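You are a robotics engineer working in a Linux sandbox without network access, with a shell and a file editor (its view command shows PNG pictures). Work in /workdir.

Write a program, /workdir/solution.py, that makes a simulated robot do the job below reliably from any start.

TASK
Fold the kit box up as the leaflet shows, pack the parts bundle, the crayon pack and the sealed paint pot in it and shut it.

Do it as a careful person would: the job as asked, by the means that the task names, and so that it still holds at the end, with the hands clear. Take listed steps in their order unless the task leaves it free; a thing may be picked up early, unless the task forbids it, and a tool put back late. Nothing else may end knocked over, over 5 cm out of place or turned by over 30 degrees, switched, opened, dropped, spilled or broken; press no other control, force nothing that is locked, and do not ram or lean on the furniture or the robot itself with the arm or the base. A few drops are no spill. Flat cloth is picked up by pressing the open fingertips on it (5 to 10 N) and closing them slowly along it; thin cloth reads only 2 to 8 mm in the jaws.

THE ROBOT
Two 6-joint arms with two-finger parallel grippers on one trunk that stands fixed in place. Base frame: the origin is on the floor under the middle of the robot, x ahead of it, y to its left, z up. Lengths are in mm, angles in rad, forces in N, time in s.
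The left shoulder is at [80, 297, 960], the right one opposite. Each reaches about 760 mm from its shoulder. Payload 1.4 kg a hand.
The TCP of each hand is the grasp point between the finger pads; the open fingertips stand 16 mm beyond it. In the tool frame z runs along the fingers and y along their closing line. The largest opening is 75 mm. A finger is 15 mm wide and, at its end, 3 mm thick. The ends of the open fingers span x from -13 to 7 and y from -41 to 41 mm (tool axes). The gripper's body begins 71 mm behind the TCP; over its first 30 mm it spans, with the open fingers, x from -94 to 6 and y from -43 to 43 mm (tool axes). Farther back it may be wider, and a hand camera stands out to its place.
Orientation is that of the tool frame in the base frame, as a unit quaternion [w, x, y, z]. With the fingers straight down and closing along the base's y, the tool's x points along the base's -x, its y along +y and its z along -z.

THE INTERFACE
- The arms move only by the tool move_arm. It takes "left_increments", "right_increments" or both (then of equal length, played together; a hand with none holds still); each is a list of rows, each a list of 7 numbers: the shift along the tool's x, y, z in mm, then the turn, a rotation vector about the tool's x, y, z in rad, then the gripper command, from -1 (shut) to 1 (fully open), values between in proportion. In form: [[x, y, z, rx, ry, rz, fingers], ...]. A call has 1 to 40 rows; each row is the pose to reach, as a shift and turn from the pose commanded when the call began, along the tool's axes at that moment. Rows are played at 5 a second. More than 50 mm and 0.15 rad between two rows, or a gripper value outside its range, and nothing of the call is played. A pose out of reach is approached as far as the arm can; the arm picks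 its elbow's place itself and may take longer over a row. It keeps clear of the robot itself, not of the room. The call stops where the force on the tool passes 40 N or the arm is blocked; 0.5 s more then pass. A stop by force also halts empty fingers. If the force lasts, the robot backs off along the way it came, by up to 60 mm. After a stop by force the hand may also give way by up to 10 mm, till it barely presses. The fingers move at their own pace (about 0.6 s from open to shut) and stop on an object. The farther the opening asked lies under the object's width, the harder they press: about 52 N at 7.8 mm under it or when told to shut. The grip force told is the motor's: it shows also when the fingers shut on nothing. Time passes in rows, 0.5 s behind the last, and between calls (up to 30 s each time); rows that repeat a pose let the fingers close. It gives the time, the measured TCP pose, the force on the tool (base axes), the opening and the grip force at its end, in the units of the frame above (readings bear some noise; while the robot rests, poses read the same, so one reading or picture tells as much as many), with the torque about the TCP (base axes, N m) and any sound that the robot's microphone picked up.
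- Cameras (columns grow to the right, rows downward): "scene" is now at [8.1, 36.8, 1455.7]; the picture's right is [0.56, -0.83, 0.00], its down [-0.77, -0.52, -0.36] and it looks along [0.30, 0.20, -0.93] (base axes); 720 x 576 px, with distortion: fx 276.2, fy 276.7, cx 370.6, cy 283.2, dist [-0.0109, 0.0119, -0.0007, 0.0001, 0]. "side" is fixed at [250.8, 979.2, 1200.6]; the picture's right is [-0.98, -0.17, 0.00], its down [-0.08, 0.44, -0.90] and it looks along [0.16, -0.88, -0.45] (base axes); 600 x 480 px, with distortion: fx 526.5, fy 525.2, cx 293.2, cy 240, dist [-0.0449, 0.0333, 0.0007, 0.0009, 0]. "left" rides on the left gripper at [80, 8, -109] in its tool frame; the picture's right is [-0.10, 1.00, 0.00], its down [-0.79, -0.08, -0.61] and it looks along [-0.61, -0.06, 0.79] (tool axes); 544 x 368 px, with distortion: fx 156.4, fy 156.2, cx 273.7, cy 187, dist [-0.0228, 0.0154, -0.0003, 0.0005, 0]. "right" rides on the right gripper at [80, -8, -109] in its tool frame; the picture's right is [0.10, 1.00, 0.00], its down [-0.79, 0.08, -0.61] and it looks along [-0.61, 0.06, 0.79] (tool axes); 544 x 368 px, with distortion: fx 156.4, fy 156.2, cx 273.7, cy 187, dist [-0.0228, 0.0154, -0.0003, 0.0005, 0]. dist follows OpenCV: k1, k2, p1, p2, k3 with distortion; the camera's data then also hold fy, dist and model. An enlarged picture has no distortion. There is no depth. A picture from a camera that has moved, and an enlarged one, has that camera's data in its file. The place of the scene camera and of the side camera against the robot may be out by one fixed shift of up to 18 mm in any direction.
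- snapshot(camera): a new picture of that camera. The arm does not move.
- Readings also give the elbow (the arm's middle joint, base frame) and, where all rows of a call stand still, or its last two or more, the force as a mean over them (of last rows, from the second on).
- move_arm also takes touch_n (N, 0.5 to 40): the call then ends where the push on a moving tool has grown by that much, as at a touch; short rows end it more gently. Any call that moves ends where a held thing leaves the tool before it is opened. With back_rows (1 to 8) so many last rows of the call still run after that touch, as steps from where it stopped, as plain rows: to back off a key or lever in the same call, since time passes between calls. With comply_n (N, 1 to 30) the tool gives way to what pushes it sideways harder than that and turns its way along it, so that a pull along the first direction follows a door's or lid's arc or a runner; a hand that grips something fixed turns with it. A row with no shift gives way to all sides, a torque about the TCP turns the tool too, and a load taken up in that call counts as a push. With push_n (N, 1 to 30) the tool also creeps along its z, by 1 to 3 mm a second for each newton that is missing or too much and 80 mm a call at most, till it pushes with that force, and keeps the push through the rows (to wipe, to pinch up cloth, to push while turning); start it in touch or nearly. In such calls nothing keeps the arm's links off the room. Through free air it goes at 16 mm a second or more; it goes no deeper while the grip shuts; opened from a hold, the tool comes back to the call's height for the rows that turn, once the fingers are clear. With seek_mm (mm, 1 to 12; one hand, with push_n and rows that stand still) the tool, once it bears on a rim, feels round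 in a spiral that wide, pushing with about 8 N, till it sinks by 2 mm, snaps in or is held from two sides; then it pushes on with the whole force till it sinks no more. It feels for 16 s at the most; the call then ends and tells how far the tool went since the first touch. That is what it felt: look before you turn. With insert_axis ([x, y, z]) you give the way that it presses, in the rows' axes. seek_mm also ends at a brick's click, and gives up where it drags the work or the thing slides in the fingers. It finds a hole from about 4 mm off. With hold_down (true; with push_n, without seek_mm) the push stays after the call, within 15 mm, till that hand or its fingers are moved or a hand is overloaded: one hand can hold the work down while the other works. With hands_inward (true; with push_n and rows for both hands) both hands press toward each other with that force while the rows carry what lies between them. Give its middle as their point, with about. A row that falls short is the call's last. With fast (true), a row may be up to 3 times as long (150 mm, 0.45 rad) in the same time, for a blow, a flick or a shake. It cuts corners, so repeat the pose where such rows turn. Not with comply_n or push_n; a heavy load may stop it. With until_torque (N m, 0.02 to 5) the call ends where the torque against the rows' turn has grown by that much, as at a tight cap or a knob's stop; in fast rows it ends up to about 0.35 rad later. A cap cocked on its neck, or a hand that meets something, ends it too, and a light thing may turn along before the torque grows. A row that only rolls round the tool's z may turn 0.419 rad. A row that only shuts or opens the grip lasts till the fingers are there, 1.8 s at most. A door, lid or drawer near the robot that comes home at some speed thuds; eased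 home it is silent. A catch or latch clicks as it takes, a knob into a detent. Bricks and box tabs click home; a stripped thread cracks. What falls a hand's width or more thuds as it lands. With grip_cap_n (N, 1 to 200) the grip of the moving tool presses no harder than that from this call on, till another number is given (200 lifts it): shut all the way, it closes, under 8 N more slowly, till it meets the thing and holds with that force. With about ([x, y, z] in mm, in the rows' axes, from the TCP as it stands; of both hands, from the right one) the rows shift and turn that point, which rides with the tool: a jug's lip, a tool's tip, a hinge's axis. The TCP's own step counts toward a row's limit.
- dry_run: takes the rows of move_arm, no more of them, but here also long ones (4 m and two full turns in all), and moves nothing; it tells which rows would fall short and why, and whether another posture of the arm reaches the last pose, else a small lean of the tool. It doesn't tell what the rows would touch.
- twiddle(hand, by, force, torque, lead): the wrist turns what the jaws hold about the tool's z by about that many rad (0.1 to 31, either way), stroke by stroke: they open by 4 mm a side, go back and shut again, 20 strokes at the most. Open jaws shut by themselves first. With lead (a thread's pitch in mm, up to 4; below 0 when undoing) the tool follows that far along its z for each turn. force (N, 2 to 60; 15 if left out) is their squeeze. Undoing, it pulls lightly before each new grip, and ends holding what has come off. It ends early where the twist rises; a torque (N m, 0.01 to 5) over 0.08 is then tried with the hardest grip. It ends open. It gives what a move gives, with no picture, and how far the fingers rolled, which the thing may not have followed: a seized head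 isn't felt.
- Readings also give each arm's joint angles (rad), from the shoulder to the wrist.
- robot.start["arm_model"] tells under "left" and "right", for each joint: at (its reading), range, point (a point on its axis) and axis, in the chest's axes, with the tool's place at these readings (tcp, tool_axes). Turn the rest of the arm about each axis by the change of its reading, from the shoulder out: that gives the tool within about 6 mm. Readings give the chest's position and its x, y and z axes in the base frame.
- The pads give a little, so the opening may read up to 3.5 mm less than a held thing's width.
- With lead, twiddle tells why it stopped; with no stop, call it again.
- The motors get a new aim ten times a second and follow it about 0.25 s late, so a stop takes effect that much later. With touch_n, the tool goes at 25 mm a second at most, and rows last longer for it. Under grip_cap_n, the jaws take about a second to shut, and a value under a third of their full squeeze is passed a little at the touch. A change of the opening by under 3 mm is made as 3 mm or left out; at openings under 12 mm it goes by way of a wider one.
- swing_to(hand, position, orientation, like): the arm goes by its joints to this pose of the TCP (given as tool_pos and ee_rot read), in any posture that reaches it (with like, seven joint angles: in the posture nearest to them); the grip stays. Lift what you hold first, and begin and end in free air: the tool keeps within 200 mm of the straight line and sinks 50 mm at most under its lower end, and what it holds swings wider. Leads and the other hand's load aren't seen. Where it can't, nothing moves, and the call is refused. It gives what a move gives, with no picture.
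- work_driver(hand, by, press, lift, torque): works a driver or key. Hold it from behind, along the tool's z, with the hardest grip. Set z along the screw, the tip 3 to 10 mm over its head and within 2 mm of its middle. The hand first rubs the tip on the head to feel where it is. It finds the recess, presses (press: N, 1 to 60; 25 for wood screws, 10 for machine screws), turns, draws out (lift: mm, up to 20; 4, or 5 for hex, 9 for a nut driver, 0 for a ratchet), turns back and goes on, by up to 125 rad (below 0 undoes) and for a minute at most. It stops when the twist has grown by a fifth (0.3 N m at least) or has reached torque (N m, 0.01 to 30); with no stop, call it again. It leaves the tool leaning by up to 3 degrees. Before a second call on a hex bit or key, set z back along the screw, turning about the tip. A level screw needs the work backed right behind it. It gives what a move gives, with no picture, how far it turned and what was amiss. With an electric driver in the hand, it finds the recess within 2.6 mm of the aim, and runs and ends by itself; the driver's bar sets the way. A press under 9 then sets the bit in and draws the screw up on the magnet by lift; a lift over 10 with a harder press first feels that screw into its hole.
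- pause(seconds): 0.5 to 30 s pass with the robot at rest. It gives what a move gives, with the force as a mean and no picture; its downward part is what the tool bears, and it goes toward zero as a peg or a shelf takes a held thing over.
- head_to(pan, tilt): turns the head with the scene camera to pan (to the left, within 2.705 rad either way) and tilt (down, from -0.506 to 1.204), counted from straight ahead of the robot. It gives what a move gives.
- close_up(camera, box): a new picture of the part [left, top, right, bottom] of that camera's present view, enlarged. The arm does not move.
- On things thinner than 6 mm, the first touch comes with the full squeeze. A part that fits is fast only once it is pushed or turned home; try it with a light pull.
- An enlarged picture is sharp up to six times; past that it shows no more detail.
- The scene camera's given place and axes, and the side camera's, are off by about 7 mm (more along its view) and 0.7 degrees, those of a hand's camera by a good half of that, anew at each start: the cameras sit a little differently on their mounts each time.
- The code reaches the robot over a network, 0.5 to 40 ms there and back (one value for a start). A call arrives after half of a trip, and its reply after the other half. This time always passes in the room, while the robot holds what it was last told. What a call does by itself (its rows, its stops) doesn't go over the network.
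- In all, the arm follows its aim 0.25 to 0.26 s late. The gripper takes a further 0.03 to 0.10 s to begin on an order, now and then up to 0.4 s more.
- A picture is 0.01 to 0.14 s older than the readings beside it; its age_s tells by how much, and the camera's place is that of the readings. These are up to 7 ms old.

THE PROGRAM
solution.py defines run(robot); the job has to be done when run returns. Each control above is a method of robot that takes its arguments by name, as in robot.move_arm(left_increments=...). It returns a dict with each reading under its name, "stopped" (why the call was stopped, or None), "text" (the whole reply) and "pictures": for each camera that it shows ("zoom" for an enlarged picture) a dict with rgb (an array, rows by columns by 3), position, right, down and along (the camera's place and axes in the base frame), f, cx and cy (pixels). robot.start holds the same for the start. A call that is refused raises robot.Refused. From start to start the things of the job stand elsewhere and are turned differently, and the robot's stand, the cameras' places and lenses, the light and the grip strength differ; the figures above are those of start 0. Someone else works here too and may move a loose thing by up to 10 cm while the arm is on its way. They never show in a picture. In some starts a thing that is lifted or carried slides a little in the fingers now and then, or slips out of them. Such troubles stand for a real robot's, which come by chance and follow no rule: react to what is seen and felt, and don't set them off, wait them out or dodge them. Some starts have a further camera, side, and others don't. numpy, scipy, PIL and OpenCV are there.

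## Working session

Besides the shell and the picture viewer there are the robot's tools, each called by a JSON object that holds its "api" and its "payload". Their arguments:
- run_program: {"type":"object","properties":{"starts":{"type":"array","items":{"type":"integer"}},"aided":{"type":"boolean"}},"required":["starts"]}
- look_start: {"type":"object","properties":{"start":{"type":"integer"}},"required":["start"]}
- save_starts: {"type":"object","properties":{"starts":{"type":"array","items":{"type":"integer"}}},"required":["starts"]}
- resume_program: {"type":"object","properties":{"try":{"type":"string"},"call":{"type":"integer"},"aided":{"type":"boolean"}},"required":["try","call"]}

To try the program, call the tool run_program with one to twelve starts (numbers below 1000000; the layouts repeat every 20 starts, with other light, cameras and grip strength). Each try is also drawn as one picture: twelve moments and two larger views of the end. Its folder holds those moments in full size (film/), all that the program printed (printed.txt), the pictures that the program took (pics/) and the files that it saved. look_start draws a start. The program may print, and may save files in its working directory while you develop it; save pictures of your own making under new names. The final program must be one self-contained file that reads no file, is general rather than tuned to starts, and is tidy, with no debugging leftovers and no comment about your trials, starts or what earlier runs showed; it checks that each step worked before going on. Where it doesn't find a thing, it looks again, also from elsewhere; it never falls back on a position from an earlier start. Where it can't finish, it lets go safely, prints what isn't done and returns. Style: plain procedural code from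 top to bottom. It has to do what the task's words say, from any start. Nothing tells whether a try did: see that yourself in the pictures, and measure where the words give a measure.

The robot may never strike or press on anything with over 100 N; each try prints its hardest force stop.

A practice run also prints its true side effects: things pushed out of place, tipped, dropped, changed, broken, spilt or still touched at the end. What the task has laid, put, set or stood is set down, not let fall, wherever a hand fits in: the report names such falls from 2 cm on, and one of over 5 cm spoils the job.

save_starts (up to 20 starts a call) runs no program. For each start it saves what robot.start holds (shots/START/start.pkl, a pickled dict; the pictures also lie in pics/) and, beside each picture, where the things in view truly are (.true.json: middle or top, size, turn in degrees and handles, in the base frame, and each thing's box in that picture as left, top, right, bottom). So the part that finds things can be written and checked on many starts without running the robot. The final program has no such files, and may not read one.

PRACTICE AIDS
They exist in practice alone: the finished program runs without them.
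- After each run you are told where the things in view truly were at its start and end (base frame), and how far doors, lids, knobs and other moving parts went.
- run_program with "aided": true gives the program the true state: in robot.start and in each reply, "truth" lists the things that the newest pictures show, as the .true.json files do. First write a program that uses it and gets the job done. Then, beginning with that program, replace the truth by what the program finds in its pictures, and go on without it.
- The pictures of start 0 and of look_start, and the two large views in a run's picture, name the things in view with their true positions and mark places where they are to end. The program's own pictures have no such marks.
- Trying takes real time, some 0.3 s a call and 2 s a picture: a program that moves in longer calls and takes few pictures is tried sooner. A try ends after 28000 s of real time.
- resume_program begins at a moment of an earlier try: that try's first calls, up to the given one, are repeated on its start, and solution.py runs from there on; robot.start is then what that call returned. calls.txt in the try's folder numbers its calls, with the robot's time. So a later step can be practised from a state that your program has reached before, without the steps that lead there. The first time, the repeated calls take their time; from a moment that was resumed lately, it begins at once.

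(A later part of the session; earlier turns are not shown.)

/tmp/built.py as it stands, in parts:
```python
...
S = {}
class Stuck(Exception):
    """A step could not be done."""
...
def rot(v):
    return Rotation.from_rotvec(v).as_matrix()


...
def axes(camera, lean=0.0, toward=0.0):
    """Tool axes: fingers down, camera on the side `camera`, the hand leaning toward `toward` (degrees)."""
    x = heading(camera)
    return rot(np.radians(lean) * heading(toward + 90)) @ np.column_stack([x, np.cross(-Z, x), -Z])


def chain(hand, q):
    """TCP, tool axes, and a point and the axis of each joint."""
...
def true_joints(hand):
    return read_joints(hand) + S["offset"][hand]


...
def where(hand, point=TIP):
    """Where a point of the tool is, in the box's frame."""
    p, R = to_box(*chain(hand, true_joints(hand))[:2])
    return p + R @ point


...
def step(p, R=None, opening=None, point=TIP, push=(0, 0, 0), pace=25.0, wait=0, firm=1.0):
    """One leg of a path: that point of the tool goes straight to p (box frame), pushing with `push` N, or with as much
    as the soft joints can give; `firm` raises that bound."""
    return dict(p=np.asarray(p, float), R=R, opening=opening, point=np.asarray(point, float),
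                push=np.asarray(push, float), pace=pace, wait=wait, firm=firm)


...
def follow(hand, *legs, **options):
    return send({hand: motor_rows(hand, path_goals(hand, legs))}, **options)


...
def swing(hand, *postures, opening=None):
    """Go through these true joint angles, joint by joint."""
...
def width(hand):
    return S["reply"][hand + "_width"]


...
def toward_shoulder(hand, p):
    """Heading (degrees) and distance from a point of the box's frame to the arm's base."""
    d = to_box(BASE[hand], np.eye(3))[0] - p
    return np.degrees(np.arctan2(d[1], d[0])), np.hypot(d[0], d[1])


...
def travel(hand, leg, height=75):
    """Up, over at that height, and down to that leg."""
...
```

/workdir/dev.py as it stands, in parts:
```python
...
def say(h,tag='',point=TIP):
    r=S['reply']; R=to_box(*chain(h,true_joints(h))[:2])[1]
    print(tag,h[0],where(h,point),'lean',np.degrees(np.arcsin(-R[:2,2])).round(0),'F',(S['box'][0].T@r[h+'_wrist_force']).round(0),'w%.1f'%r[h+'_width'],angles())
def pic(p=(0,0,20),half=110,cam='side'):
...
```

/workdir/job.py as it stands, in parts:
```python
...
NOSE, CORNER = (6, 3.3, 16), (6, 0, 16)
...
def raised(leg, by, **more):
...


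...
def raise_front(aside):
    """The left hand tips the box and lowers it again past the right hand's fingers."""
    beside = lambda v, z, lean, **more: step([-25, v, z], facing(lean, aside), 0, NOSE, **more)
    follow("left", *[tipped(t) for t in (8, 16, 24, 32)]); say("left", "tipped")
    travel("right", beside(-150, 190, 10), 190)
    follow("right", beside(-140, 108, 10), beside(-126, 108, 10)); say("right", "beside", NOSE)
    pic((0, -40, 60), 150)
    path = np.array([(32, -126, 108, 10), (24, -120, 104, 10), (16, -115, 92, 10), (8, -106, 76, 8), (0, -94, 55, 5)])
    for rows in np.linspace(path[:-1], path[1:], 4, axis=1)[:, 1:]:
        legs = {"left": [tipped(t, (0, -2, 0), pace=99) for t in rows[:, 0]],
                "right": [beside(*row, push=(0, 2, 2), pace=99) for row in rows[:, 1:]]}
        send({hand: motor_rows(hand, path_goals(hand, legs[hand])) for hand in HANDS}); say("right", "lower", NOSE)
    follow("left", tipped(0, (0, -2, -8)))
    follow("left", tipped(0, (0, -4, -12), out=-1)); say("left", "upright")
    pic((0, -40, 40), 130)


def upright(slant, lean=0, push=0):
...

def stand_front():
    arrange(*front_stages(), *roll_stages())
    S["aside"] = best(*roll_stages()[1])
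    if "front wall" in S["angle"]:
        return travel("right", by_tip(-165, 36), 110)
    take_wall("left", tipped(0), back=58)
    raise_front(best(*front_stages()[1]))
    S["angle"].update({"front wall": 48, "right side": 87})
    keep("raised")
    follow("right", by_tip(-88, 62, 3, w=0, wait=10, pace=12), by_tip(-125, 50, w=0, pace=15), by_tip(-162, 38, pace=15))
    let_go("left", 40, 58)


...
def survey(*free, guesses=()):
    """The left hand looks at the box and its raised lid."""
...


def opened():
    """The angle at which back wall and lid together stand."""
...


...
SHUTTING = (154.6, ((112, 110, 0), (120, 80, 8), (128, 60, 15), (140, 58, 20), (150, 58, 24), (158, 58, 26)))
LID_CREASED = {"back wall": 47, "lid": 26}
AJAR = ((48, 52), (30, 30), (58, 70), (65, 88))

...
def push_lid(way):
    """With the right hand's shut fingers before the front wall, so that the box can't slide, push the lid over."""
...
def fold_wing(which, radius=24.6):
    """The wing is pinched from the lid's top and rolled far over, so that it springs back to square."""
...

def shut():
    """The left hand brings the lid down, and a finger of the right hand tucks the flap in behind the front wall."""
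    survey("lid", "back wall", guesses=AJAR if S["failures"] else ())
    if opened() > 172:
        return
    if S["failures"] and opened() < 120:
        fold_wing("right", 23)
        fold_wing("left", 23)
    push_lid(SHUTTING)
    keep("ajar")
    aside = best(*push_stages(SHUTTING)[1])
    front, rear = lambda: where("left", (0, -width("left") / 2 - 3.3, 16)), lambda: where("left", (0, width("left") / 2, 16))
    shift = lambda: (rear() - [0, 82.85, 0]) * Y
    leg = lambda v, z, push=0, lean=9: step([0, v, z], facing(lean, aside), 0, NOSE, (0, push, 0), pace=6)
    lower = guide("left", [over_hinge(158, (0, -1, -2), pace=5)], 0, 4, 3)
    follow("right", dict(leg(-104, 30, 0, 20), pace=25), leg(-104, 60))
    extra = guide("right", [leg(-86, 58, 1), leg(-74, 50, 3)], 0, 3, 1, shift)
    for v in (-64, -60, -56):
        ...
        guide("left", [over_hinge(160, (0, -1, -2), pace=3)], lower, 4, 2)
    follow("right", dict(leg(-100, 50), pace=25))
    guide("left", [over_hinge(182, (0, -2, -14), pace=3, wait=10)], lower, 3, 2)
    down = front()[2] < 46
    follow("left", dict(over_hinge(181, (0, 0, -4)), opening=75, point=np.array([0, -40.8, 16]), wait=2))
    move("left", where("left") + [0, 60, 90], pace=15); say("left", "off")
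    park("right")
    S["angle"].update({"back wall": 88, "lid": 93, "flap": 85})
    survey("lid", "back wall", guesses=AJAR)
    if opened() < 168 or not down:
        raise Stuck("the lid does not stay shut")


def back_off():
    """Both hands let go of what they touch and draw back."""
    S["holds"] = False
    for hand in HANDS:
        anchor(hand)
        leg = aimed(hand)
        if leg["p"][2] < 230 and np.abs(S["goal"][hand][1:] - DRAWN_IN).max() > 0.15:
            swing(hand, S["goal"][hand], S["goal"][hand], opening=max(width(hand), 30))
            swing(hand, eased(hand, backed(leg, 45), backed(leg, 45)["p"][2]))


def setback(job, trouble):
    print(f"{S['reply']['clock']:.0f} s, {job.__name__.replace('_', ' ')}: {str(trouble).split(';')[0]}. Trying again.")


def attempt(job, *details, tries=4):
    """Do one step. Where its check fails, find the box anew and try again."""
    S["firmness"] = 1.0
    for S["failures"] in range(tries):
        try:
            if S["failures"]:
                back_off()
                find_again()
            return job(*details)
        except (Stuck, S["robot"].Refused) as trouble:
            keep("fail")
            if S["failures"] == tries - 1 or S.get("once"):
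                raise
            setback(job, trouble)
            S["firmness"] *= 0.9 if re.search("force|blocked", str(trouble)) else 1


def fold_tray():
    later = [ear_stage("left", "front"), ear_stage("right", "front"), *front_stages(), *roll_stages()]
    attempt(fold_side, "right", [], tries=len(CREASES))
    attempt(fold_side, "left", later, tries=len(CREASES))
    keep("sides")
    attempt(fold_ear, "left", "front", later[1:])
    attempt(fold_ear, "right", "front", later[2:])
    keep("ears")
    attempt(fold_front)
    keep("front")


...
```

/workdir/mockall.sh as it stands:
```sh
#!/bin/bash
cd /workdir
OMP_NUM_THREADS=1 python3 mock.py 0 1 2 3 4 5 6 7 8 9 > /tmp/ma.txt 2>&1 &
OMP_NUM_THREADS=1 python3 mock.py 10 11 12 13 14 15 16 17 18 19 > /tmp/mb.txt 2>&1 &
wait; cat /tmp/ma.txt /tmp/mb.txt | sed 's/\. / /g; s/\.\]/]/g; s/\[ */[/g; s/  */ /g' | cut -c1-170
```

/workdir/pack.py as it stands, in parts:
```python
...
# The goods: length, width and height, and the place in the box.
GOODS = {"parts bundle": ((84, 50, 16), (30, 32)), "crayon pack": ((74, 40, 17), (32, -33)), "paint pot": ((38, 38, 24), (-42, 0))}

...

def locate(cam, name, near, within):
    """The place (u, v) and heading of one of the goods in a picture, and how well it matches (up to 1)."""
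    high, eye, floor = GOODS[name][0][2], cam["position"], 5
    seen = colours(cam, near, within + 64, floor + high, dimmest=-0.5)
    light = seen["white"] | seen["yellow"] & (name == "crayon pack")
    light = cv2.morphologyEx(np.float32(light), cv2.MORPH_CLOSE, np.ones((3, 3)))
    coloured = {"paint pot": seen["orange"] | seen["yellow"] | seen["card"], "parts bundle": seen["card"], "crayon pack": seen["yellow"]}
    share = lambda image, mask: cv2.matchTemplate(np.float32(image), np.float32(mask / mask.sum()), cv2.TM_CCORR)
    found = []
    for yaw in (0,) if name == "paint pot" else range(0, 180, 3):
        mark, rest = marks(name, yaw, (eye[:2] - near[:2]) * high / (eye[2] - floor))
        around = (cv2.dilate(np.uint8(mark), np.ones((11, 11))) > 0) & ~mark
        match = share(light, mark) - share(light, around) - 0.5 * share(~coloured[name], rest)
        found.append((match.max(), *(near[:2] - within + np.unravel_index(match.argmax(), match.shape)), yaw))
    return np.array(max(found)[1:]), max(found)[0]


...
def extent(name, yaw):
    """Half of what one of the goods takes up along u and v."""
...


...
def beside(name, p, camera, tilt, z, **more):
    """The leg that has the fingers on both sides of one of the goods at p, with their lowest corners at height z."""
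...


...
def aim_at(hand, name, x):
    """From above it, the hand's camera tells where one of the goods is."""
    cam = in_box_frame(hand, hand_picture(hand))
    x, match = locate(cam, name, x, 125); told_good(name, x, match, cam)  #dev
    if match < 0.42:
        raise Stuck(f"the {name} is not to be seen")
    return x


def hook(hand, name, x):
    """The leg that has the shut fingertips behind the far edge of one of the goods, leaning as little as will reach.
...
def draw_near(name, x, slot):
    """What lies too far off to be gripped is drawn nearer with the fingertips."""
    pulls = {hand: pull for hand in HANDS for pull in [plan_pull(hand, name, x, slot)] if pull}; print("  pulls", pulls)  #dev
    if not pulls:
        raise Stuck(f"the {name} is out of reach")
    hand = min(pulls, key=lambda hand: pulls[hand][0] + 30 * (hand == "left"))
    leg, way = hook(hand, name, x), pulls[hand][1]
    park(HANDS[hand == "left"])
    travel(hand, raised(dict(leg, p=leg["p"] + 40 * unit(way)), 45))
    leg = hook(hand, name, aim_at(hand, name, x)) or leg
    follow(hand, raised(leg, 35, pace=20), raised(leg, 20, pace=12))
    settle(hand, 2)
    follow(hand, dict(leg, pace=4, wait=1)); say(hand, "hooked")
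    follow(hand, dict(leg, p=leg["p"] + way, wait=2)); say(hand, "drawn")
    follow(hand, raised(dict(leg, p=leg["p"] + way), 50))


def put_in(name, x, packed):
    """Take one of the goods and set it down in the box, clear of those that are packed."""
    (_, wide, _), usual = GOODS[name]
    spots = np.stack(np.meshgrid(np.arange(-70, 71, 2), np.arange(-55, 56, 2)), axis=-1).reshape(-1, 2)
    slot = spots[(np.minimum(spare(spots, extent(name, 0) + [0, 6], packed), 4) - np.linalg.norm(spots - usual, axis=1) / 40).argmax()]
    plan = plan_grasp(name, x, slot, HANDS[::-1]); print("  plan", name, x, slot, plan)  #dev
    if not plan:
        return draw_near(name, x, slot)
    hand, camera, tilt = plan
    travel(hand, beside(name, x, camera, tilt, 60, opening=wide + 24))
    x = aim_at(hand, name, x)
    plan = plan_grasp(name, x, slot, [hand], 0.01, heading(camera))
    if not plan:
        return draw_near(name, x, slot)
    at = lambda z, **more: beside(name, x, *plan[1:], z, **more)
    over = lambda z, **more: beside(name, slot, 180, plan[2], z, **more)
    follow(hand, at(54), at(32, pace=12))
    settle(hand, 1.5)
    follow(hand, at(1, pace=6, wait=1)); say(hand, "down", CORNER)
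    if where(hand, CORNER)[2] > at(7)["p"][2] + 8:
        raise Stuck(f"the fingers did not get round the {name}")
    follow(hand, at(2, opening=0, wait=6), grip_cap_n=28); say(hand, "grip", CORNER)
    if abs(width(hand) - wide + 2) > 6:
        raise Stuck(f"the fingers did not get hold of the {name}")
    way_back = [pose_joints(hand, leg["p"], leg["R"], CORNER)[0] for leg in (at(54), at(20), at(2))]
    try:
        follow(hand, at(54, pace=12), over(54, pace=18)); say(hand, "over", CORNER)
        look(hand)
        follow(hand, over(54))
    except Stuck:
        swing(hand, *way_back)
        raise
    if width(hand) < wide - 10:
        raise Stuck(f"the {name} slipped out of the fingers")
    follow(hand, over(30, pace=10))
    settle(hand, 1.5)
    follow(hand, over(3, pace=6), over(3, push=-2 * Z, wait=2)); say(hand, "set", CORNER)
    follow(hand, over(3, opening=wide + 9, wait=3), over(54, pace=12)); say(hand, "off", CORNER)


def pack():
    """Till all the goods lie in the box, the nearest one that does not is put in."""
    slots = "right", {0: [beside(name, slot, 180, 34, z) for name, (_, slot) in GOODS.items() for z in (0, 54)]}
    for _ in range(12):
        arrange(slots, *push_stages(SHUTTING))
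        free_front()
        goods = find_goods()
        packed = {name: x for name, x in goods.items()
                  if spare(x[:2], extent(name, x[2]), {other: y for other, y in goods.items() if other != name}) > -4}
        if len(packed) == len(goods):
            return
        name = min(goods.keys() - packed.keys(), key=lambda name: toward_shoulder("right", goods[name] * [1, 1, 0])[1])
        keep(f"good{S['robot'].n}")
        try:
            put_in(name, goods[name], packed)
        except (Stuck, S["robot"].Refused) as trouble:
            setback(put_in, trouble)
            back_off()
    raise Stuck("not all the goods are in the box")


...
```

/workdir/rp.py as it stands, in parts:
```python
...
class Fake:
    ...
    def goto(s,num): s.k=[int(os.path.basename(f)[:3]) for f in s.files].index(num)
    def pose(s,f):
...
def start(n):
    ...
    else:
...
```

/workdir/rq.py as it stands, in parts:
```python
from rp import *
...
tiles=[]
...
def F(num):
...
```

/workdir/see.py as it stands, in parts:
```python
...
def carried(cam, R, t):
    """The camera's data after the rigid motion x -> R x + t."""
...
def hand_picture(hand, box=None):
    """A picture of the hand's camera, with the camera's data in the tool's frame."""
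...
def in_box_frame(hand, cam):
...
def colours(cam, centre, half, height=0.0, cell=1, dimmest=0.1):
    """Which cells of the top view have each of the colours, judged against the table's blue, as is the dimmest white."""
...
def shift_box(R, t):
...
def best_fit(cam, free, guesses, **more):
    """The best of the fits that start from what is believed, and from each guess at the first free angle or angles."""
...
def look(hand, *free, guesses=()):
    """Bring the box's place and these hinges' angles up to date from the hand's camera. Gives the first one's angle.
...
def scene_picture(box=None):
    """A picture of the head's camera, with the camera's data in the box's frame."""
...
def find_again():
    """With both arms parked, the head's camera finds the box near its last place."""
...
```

View /workdir/pics/a.png

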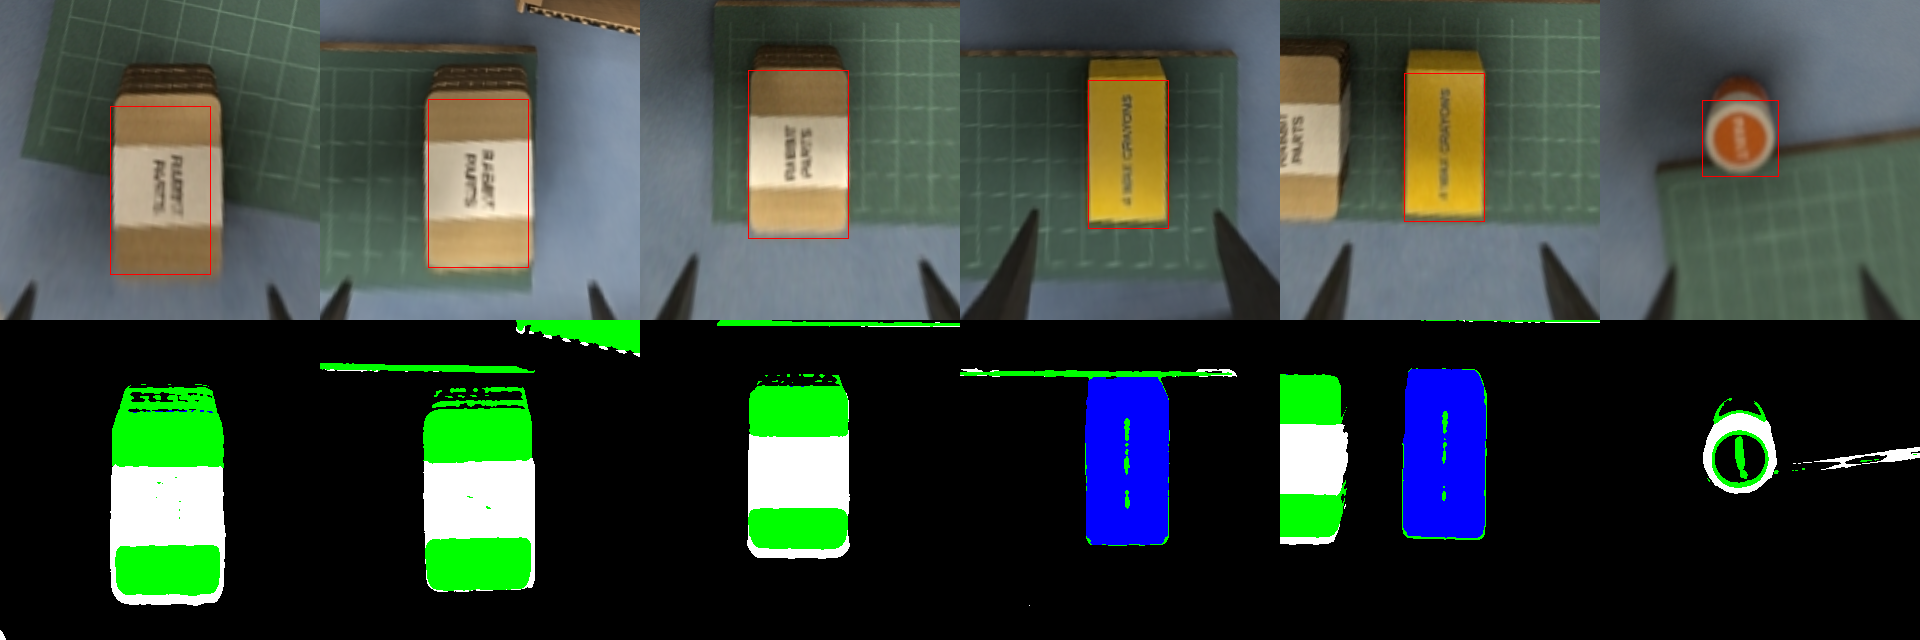

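```bash
cd /workdir; python3 - <<'E'
def sub(f,a,b):
    s=open(f).read(); assert s.count(a)==1,(f,a,s.count(a)); open(f,'w').write(s.replace(a,b))
sub('pack.py','def locate(cam, name, near, within):','def locate(cam, name, near, within, floor=5):')
sub('pack.py','high, eye, floor = GOODS[name][0][2], cam["position"], 5','high, eye = GOODS[name][0][2], cam["position"]')
sub('pack.py','''    """From above it, the hand's camera tells where one of the goods is."""''','''    """From above it, the hand's camera tells where one of the goods is, and by its size how much lower the hand is than it reads."""''')
sub('pack.py','''        raise Stuck(f"the {name} is not to be seen")
    return x
''','''        raise Stuck(f"the {name} is not to be seen")
    fits = {floor: locate(cam, name, x, 24, floor) for floor in range(-7, 21, 3)}
    floor = max(fits, key=lambda floor: fits[floor][1] - ((floor - 4) / 55) ** 2); print("  floor", floor, fits[floor][0] - x, [round(float(f[1]), 2) for f in fits.values()])  #dev
    return fits[floor][0], floor - np.clip(floor, 0, 7)
''')
sub('pack.py','''    leg = hook(hand, name, aim_at(hand, name, x)) or leg
''','''    x, sag = aim_at(hand, name, x)
    leg = hook(hand, name, x) or leg
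    leg = dict(leg, p=leg["p"] + sag * Z)
''')
sub('pack.py','''    x = aim_at(hand, name, x)
    plan''','''    x, sag = aim_at(hand, name, x)
    plan''')
sub('pack.py','at = lambda z, **more: beside(name, x, *plan[1:], z, **more)','at = lambda z, **more: beside(name, x, *plan[1:], z + sag, **more)')
sub('pack.py','''        swing(hand, *way_back)
''','''        swing(hand, *way_back)
        swing(hand, *way_back[-1:] * 4, *way_back[::-1], opening=wide + 20)
''')
sub('pack.py','''((84, 50, 16), (30, 32)), "crayon pack": ((74, 40, 17), (32, -33)), "paint pot": ((38, 38, 24), (-42, 0))}''','''((84, 50, 16), (30, 32)), "crayon pack": ((74, 40, 17), (36, -33)), "paint pot": ((38, 38, 24), (-44, -24))}''')
sub('pack.py','extent(name, 0) + [0, 6], packed)','extent(name, 0) + [5, 6], packed)')
sub('pack.py','''            setback(put_in, trouble)
''','''            setback(put_in, trouble)
            S["failures"] += 1
''')
sub('job.py','''    for S["failures"] in range(tries):
        try:
            if S["failures"]:''','''    for failures in range(tries):
        S["failures"] = failures
        try:
            if failures:''')
sub('job.py','if S["failures"] == tries - 1 or','if failures == tries - 1 or')
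sub('job.py','opening=max(width(hand), 30))','opening=np.clip(width(hand) + 8, 30, 75))')
sub('job.py','AJAR = ((48, 52), (30, 30), (58, 70), (65, 88))','AJAR = ((48, 52), (30, 30), (58, 70), (65, 88), (90, 88))')
sub('job.py','''def stand_front():
    arrange''','''def stand_front():
    if S["failures"] and "wall top" not in S["angle"]:
        R, t, angles, _ = best_fit(scene_picture(), ("front wall",), (10, 50), doubt=(4, 0.008))
        shift_box(R, t)
        S["angle"]["front wall"] = angles["front wall"]
    arrange''')
sub('job.py','''    if "front wall" in S["angle"]:
        return travel''','''    if S["angle"].get("front wall", 0) > 30 or "wall top" in S["angle"]:
        return travel''')
sub('job.py','''say("left", "upright")
    pic((0, -40, 40), 130)
''','''say("left", "upright")
    if width("left") < 0.8:
        raise Stuck("the box slipped out of the fingers")
''')
sub('job.py','    attempt(fold_front)','    attempt(fold_front, tries=6)')
sub('job.py','''def shut():
    """The left hand brings the lid down, and a finger of the right hand tucks the flap in behind the front wall."""
    survey("lid", "back wall", guesses=AJAR if S["failures"] else ())
    if opened() > 172:
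        return
    if S["failures"] and opened() < 120:
        fold_wing("right", 23)
        fold_wing("left", 23)
    push_lid(SHUTTING)
''','''def tuck_in():
    """The left hand brings the lid down, and a finger of the right hand tucks the flap in behind the front wall.
    Tells whether the lid was felt to go down."""
    push_lid(SHUTTING)
''')
sub('job.py','''    survey("lid", "back wall", guesses=AJAR)
    if opened() < 168 or not down:
        raise Stuck("the lid does not stay shut")
''','''    survey("lid", "back wall", guesses=AJAR)
    return down


def press_lid():
    """A lid that stands a little proud is pressed home near its front edge. Tells whether it was felt to go down."""
    spot = np.array([0, -42, 34])
    back = toward_shoulder("left", spot)[0]
    leg = step(spot, axes(back, 8, back), 0, CORNER, (0, 0, -9 - 2 * S["failures"]), pace=6)
    travel("left", raised(leg, 85), 150)
    follow("left", raised(leg, 50, pace=15), dict(leg, wait=8)); say("left", "pressed", CORNER)
    down = where("left", CORNER)[2] < 46
    follow("left", raised(leg, 85, pace=15))
    survey("lid", "back wall", guesses=AJAR)
    return down


def shut():
    survey("lid", "back wall", guesses=AJAR if S["failures"] else ())
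    if S["failures"] and opened() < 120:
        fold_wing("right", 23)
        fold_wing("left", 23)
    down = (opened() < 158 or S["failures"] == 2) and tuck_in()
    if opened() >= 158 and (opened() < 175 or not down):
        down = press_lid()
    if opened() < 168 or not down:
        raise Stuck("the lid does not stay shut")
''')
E
cat > q6.py <<'E'
from rq import *
import sys,io,contextlib
for n in map(int,sys.argv[1:]):
    with contextlib.redirect_stdout(io.StringIO()): r=start(n)
    fs=r.files; z=[i for i,f in enumerate(fs) if 'zoom' in f][2:]; z0=S['box'][1][2]
    for a,b in zip(z,z[1:]):
        hs=[f for f in fs[a:b] if 'left' in f or 'right' in f]
        if len(hs)<2: continue
        h='left' if 'left' in hs[0] else 'right'; res=[]
        for f in hs[:2]:
            r.goto(int(os.path.basename(f)[:3])); pic_=hand_picture(h); p,R=chain(h,true_joints(h))[:2]; c=p+R@CORNER
            res.append((pic_,dict(S['reply']),c,np.degrees(np.arctan2(R[1,0],R[0,0])),np.degrees(np.arccos(-R[2,2]))))
        pic_,S['reply'],c,ch,tilt=res[0]; S['box']=(rot(np.radians(ch-180)*Z),np.array([*c[:2],z0])); cam=in_box_frame(h,pic_)
        m,name,x=max((m,name,x.tolist()) for name in GOODS for x,m in [locate(cam,name,np.array([8.,0,0]),22)])
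        r.goto(int(os.path.basename(hs[0])[:3])); o=io.StringIO()
        with contextlib.redirect_stdout(o): aim_at(h,name,np.array(x))
        pic_,S['reply'],c,ch,tilt=res[1]; S['box']=(rot(np.radians(ch-180)*Z),c-54*Z); mid=np.array([(14 if name=='paint pot' else 24)-0.4*tilt,0,0])
        y,m=locate(carried(in_box_frame(h,pic_),np.eye(3),-50*Z),name,mid,30)
        print(n,h[0],name[:6],'tilt %.0f'%tilt,'held %.0f (%.2f)'%(y[0]-mid[0],m),o.getvalue().split('\n')[1])
E
python3 q6.py 200 211 201 204 216 > /tmp/q1.txt 2>&1 & python3 q6.py 203 213 217 218 > /tmp/q2.txt 2>&1; wait; cat /tmp/q1.txt /tmp/q2.txt
```

```text
200 r crayon tilt 28 held -7 (0.74)   floor 2 [4. 0. 0.] [0.66, 0.75, 0.86, 0.9, 0.88, 0.85, 0.79, 0.74, 0.69, 0.63]
200 l parts  tilt 37 held -25 (0.55)   floor 14 [-11.   1.  -9.] [0.74, 0.73, 0.73, 0.71, 0.73, 0.77, 0.77, 0.8, 0.76, 0.7]
200 r paint  tilt 25 held -3 (0.27)   floor -1 [6. 0. 0.] [0.73, 0.79, 0.79, 0.75, 0.69, 0.59, 0.47, 0.37, 0.24, 0.18]
211 r paint  tilt 16 held -0 (0.42)   floor -1 [5. 0. 0.] [0.6, 0.69, 0.72, 0.71, 0.68, 0.65, 0.61, 0.53, 0.44, 0.34]
211 r crayon tilt 16 held -2 (0.73)   floor 2 [2. 0. 0.] [0.75, 0.83, 0.9, 0.92, 0.9, 0.86, 0.82, 0.78, 0.75, 0.7]
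211 l parts  tilt 34 held -25 (0.64)   floor 14 [-13.   3.   3.] [0.69, 0.72, 0.71, 0.69, 0.68, 0.72, 0.73, 0.75, 0.77, 0.71]
201 r paint  tilt 16 held -1 (0.33)   floor 2 [3. 0. 0.] [0.51, 0.61, 0.7, 0.76, 0.74, 0.69, 0.67, 0.6, 0.5, 0.4]
201 r crayon tilt 25 held -13 (0.18)   floor 2 [5. 1. 0.] [0.77, 0.87, 0.91, 0.92, 0.88, 0.83, 0.78, 0.74, 0.7, 0.65]
201 r parts  tilt 28 held -2 (0.64)   floor 5 [0. 0. 0.] [0.74, 0.76, 0.79, 0.81, 0.83, 0.77, 0.72, 0.65, 0.58, 0.49]
204 r parts  tilt 28 held 0 (0.68)   floor 2 [  5.   0. 177.] [0.71, 0.75, 0.77, 0.79, 0.78, 0.74, 0.69, 0.64, 0.58, 0.5]
204 l crayon tilt 31 held -25 (0.14)   floor 11 [-11.   0.  -3.] [0.5, 0.57, 0.7, 0.79, 0.82, 0.81, 0.84, 0.77, 0.74, 0.68]
204 l paint  tilt 25 held -4 (0.38)   floor 14 [-6.  0.  0.] [0.46, 0.46, 0.46, 0.45, 0.46, 0.5, 0.56, 0.6, 0.61, 0.55]
216 r paint  tilt 25 held -6 (0.44)   floor 5 [0. 0. 0.] [0.44, 0.51, 0.63, 0.71, 0.72, 0.69, 0.64, 0.61, 0.53, 0.41]
216 r crayon tilt 31 held -16 (0.06)   floor 2 [5. 0. 0.] [0.71, 0.79, 0.9, 0.91, 0.87, 0.83, 0.77, 0.74, 0.69, 0.62]
216 r parts  tilt 28 held -3 (0.58)   floor 5 [0. 0. 0.] [0.72, 0.75, 0.77, 0.79, 0.79, 0.78, 0.74, 0.7, 0.64, 0.57]
203 r parts  tilt 28 held -3 (0.62)   floor 5 [0. 0. 0.] [0.72, 0.74, 0.75, 0.78, 0.8, 0.8, 0.76, 0.72, 0.66, 0.62]
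203 r crayon tilt 22 held -7 (0.44)   floor 5 [0. 0. 0.] [0.74, 0.81, 0.84, 0.86, 0.86, 0.86, 0.84, 0.79, 0.76, 0.72]
203 r paint  tilt 22 held -3 (0.27)   floor 2 [ 3. -1.  0.] [0.5, 0.6, 0.7, 0.75, 0.74, 0.69, 0.67, 0.61, 0.52, 0.43]
213 r paint  tilt 34 held -8 (0.30)   floor 5 [0. 0. 0.] [0.44, 0.48, 0.59, 0.7, 0.78, 0.76, 0.71, 0.62, 0.5, 0.38]
213 r crayon tilt 37 held -22 (0.11)   floor 2 [5. 1. 0.] [0.66, 0.72, 0.81, 0.88, 0.88, 0.85, 0.81, 0.77, 0.72, 0.65]
217 r paint  tilt 16 held -3 (0.34)   floor 2 [3. 0. 0.] [0.42, 0.53, 0.63, 0.68, 0.67, 0.64, 0.61, 0.57, 0.55, 0.48]
217 r crayon tilt 31 held -21 (0.15)   floor 5 [0. 0. 0.] [0.58, 0.67, 0.78, 0.91, 0.92, 0.88, 0.82, 0.78, 0.72, 0.66]
217 r parts  tilt 34 held -21 (0.42)   floor 8 [  -5.    0. -177.] [0.73, 0.73, 0.74, 0.78, 0.8, 0.8, 0.77, 0.71, 0.67, 0.58]
218 r paint  tilt 16 held -1 (0.38)   floor 2 [2. 0. 0.] [0.51, 0.61, 0.71, 0.74, 0.73, 0.69, 0.67, 0.64, 0.55, 0.47]
218 r crayon tilt 25 held -9 (0.17)   floor 5 [-1.  0.  0.] [0.64, 0.73, 0.77, 0.78, 0.8, 0.78, 0.75, 0.7, 0.67, 0.65]
218 r parts  tilt 25 held -4 (0.65)   floor 5 [-1.  0.  0.] [0.72, 0.74, 0.77, 0.79, 0.8, 0.8, 0.76, 0.72, 0.68, 0.65]
```

```bash
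cd /workdir; cat > q7.py <<'E'
from rq import *
import sys,io,contextlib
base={"front wall": 89, "wall top": 90, "inner wall": 89, "left front ear": 90, "right front ear": 90,"left side": 89, "right side": 89,'left back ear':92,'right back ear':92,'back wall':30,'lid':26,'left wing':90,'right wing':90,'flap':60}
for n in map(int,sys.argv[1:]):
    with contextlib.redirect_stdout(io.StringIO()): r=start(n)
    fs=r.files; z=[i for i,f in enumerate(fs) if 'zoom' in f][2:]; S['angle']=dict(base)
    r.k=z[-1]-1
    with contextlib.redirect_stdout(io.StringIO()): find_again(); r.k=z[-1]-1; find_again()
    r.k=z[-1]-1
    zf=[f for f in fs if 'zoom' in f][-1] if n not in (200,211,213) else None
    r.k=z[-1]; cam=scene_picture([0,0,1,1])
    for k in z[::-1]:
        r.k=k; cam=scene_picture([0,0,1,1]); res={name:locate(cam,name,np.zeros(3),90) for name in GOODS}
        if res['crayon pack'][1]>0.6: break
    print(n,{k[:5]:(v[0].round().tolist(),round(float(v[1]),2)) for k,v in res.items()})
    for a,b in zip(z,z[1:]):
        hs=[f for f in fs[a:b] if 'left' in f or 'right' in f]
        if len(hs)<2: continue
        h='left' if 'left' in hs[0] else 'right'; r.goto(int(os.path.basename(hs[1])[:3])); pic_=hand_picture(h); p,R=chain(h,true_joints(h))[:2]; c=p+R@CORNER
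        ch,tilt=np.degrees(np.arctan2(R[1,0],R[0,0])),np.degrees(np.arccos(-R[2,2])); S['box']=(rot(np.radians(ch-180)*Z),c-54*Z); mid=np.array([24-0.4*tilt,0,0])
        s=colours(in_box_frame(h,pic_),mid,90,53,dimmest=-0.5)['yellow'][:,78:102].mean(axis=1)>0.6
        if s.sum()>20: print('    yellow near end',np.argmax(s)-90+37,'tilt %.0f'%tilt)
E
python3 q7.py 200 211 201 204 > /tmp/q1.txt 2>&1 & python3 q7.py 216 203 217 218 > /tmp/q2.txt 2>&1; wait; cat /tmp/q1.txt /tmp/q2.txt
```

```text
200 {'parts': ([9.0, 27.0, 0.0], 0.87), 'crayo': ([28.0, -34.0, 0.0], 0.84), 'paint': ([-53.0, -11.0, 0.0], 0.18)}
    yellow near end -7 tilt 28
211 {'parts': ([19.0, 29.0, 0.0], 0.88), 'crayo': ([23.0, -33.0, 0.0], 0.83), 'paint': ([-41.0, 2.0, 0.0], 0.15)}
    yellow near end 0 tilt 16
201 {'parts': ([30.0, 27.0, 0.0], 0.92), 'crayo': ([24.0, -36.0, 0.0], 0.91), 'paint': ([-45.0, -3.0, 0.0], 0.76)}
    yellow near end -3 tilt 25
204 {'parts': ([30.0, 35.0, 0.0], 0.92), 'crayo': ([19.0, -36.0, 0.0], 0.83), 'paint': ([-44.0, -6.0, 0.0], 0.79)}
    yellow near end -11 tilt 31
216 {'parts': ([31.0, 32.0, 0.0], 0.92), 'crayo': ([28.0, -30.0, 0.0], 0.88), 'paint': ([-42.0, -2.0, 0.0], 0.78)}
    yellow near end -1 tilt 31
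203 {'parts': ([31.0, 29.0, 0.0], 0.89), 'crayo': ([32.0, -36.0, 0.0], 0.9), 'paint': ([-46.0, -5.0, 0.0], 0.76)}
    yellow near end 5 tilt 22
217 {'parts': ([25.0, 27.0, 0.0], 0.9), 'crayo': ([21.0, -38.0, 0.0], 0.86), 'paint': ([-45.0, -4.0, 0.0], 0.81)}
    yellow near end -6 tilt 31
218 {'parts': ([32.0, 28.0, 0.0], 0.92), 'crayo': ([32.0, -34.0, 0.0], 0.91), 'paint': ([-43.0, -2.0, 0.0], 0.79)}
    yellow near end 2 tilt 25
```

```bash
cd /workdir; sed -i 's/(-44, -24))}/(-44, -20))}/' pack.py; grep -n "aim_at\|fsurvey\|shut" mock.py; sed -i 's/^\(def faim.*return \)\(.*\)$/\1(\2,0)/' mock.py; sed -n 10,50p mock.py
```

```text
50:        def c(h,t): print('  ',*log[-1][1:],'for',[f.name for f in __import__('traceback').extract_stack() if f.name.startswith(('fold','raise','crease','shut','pack'))][-1]); oc(h,t)
56:        packmod.find_goods=lambda:([park(h) for h in HANDS],{n:inbox(n) for n in G})[1]; packmod.aim_at=lambda h,n,x:x; packmod.print=lambda *a:log.append(a)
63:        try: fold_tray(); fold_back(); fold_lid(); pack(); shut(); print('   ok %.0f s'%S['reply']['clock'])
    S['reply']=r
def fsend(aims,**o):
    S['rows']=S.get('rows',0)+max(len(bridged(h,r)) for h,r in aims.items())+2.5
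    for h,rows in aims.items():
        if rows: S['aim'][h],S['opening'][h]=rows[-1]
    fake_reply()
def flook(hand,*free,guesses=()): return S['angle'].get(free[0],0) if free else None
def install():
    for m in (core,see,dev,job,packmod):
        m.send=fsend; m.look=flook; m.find_again=lambda:0
        for n in ('anchor','settle','say','pic','keep','tell'): setattr(m,n,lambda *a,**k:None)
RK=job.rock
def setup(k):
    job.rock=lambda *a:(RK(*a),S.update(clicks=1)); install(); job.crease=lambda *a:(CR(*a),True)[1]; S.clear(); x,y,a=TP[k][:3]
    if abs(a)<3.2: a=np.degrees(a)
    q={h:np.array([PARKED[h],*DRAWN_IN]) for h in HANDS}; z=lambda:{h:np.zeros(6) for h in HANDS}
    S.update(robot=type('R',(),dict(Refused=KeyError,n=0))(),aim=dict(q),goal=dict(q),load=z(),lead=z(),offset=z(),eye={},angle={},clicks=0,failures=0,firmness=1,holds=False,once=True,
             opening={h:75. for h in HANDS},box=(rot(Z*np.radians(a)),np.array([x,y,740.]))); fake_reply()
    raw=pickle.load(open(f'shots/{k}/start.pkl','rb'))['pictures']['scene']; S['head error']=(np.eye(3),np.zeros(3))
    R,t,_,n=find_box(in_scene_frame(raw),{}); RB,tB=S['box']; R=RB@rot(Z*rotvec(R)[2]); t=tB+RB@(t*[1,1,0]); R=RB@R.T
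    S['head error']=(R,tB-R@t); return raw
def things(k):
    d={}
    for c in ('scene','side','left','right'):
        try: d.update({t['name']:t for t in json.load(open(f'shots/{k}/pics/000_{c}.true.json'))['things']})
        except FileNotFoundError: pass
    return d
def fake_maps(k,raw):
    "the start pictures have the arms in them: count the hidden cells as table"
    old=see.colours
    def col(*a,**kw):
        m=old(*a,**kw); hidden=~np.any(list(m.values()),0); m['table']=m['table']|cv2.morphologyEx(np.uint8(hidden),cv2.MORPH_OPEN,np.ones((5,5))).astype(bool)
        m['white'][:int(cells(np.array([330,0]))[0]),int(cells(np.array([0,330]))[1]):]=False
        b=np.zeros(hidden.shape,np.uint8); cv2.fillPoly(b,[cells(GEO[k]['board'])[:,::-1].round().astype(np.int32)],1); m['board']=m['board']|(b>0); return m
    see.colours=col; map_table(raw); see.colours=old
if __name__=='__main__':
    for k in map(int,sys.argv[1:]):
        fake_maps(k,setup(k)); print('==',k,place().round())
        log=[]; job.print=lambda *a:log.append(a)
        oc=job.carry
        def c(h,t): print('  ',*log[-1][1:],'for',[f.name for f in __import__('traceback').extract_stack() if f.name.startswith(('fold','raise','crease','shut','pack'))][-1]); oc(h,t)
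```

```bash
cd /workdir; sed -i 's/packmod.aim_at=lambda h,n,x:x;/packmod.aim_at=lambda h,n,x:(x,0);/; s/pack(); shut(); print/pack(); shut(); press_lid(); print/' mock.py; ./mockall.sh >/dev/null; grep -c " ok " /tmp/m[ab].txt; grep -E "STUCK|Error|!|FAIL" /tmp/m[ab].txt; cat > q8.py <<'E'
from rq import *
import see
see.swing=lambda h,*q,**k:print('swing',[chain(h,x)[0].round().tolist() for x in q])
r=start(205); S['told']=lambda *a:None; S['angle']={'right side':85,'left side':85}; F(151); r.goto(155); r.pose(r.files[r.k]); S['goal']['left']=true_joints('left'); S['opening']={'left':40}
r.files.insert(r.k,r.files[r.k]); S['failures']=1; print(look('left','left side',guesses=(8,50)))
E
python3 q8.py; python3 build.py; python3 -c "import ast;ast.parse(open('solution.py').read())"; python3 -m pyflakes solution.py 2>/dev/null | head; for f in core see job pack; do cp $f.py ${f}_v10.py; done; cp solution.py sol_v10.py
```

```text
/tmp/ma.txt:10
/tmp/mb.txt:10
  again [ 96.8 -13.6  -0.8] 111 25.263284493682253
[391.  186.7  51.1]
swing [[315.0, 94.0, 858.0], [343.0, 129.0, 888.0], [343.0, 129.0, 888.0], [343.0, 129.0, 888.0]]
swing [[315.0, 94.0, 858.0], [315.0, 94.0, 813.0], [315.0, 94.0, 813.0]]
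undefined set() unused set() lines 1723 longest 141
Traceback (most recent call last):
  File "/workdir/q8.py", line 5, in <module>
    r.files.insert(r.k,r.files[r.k]); S['failures']=1; print(look('left','left side',guesses=(8,50)))
                                                             ~~~~^^^^^^^^^^^^^^^^^^^^^^^^^^^^^^^^^^^
  File "/workdir/see.py", line 301, in look
    raise Stuck("the box is not to be seen")
core.Stuck: the box is not to be seen
```

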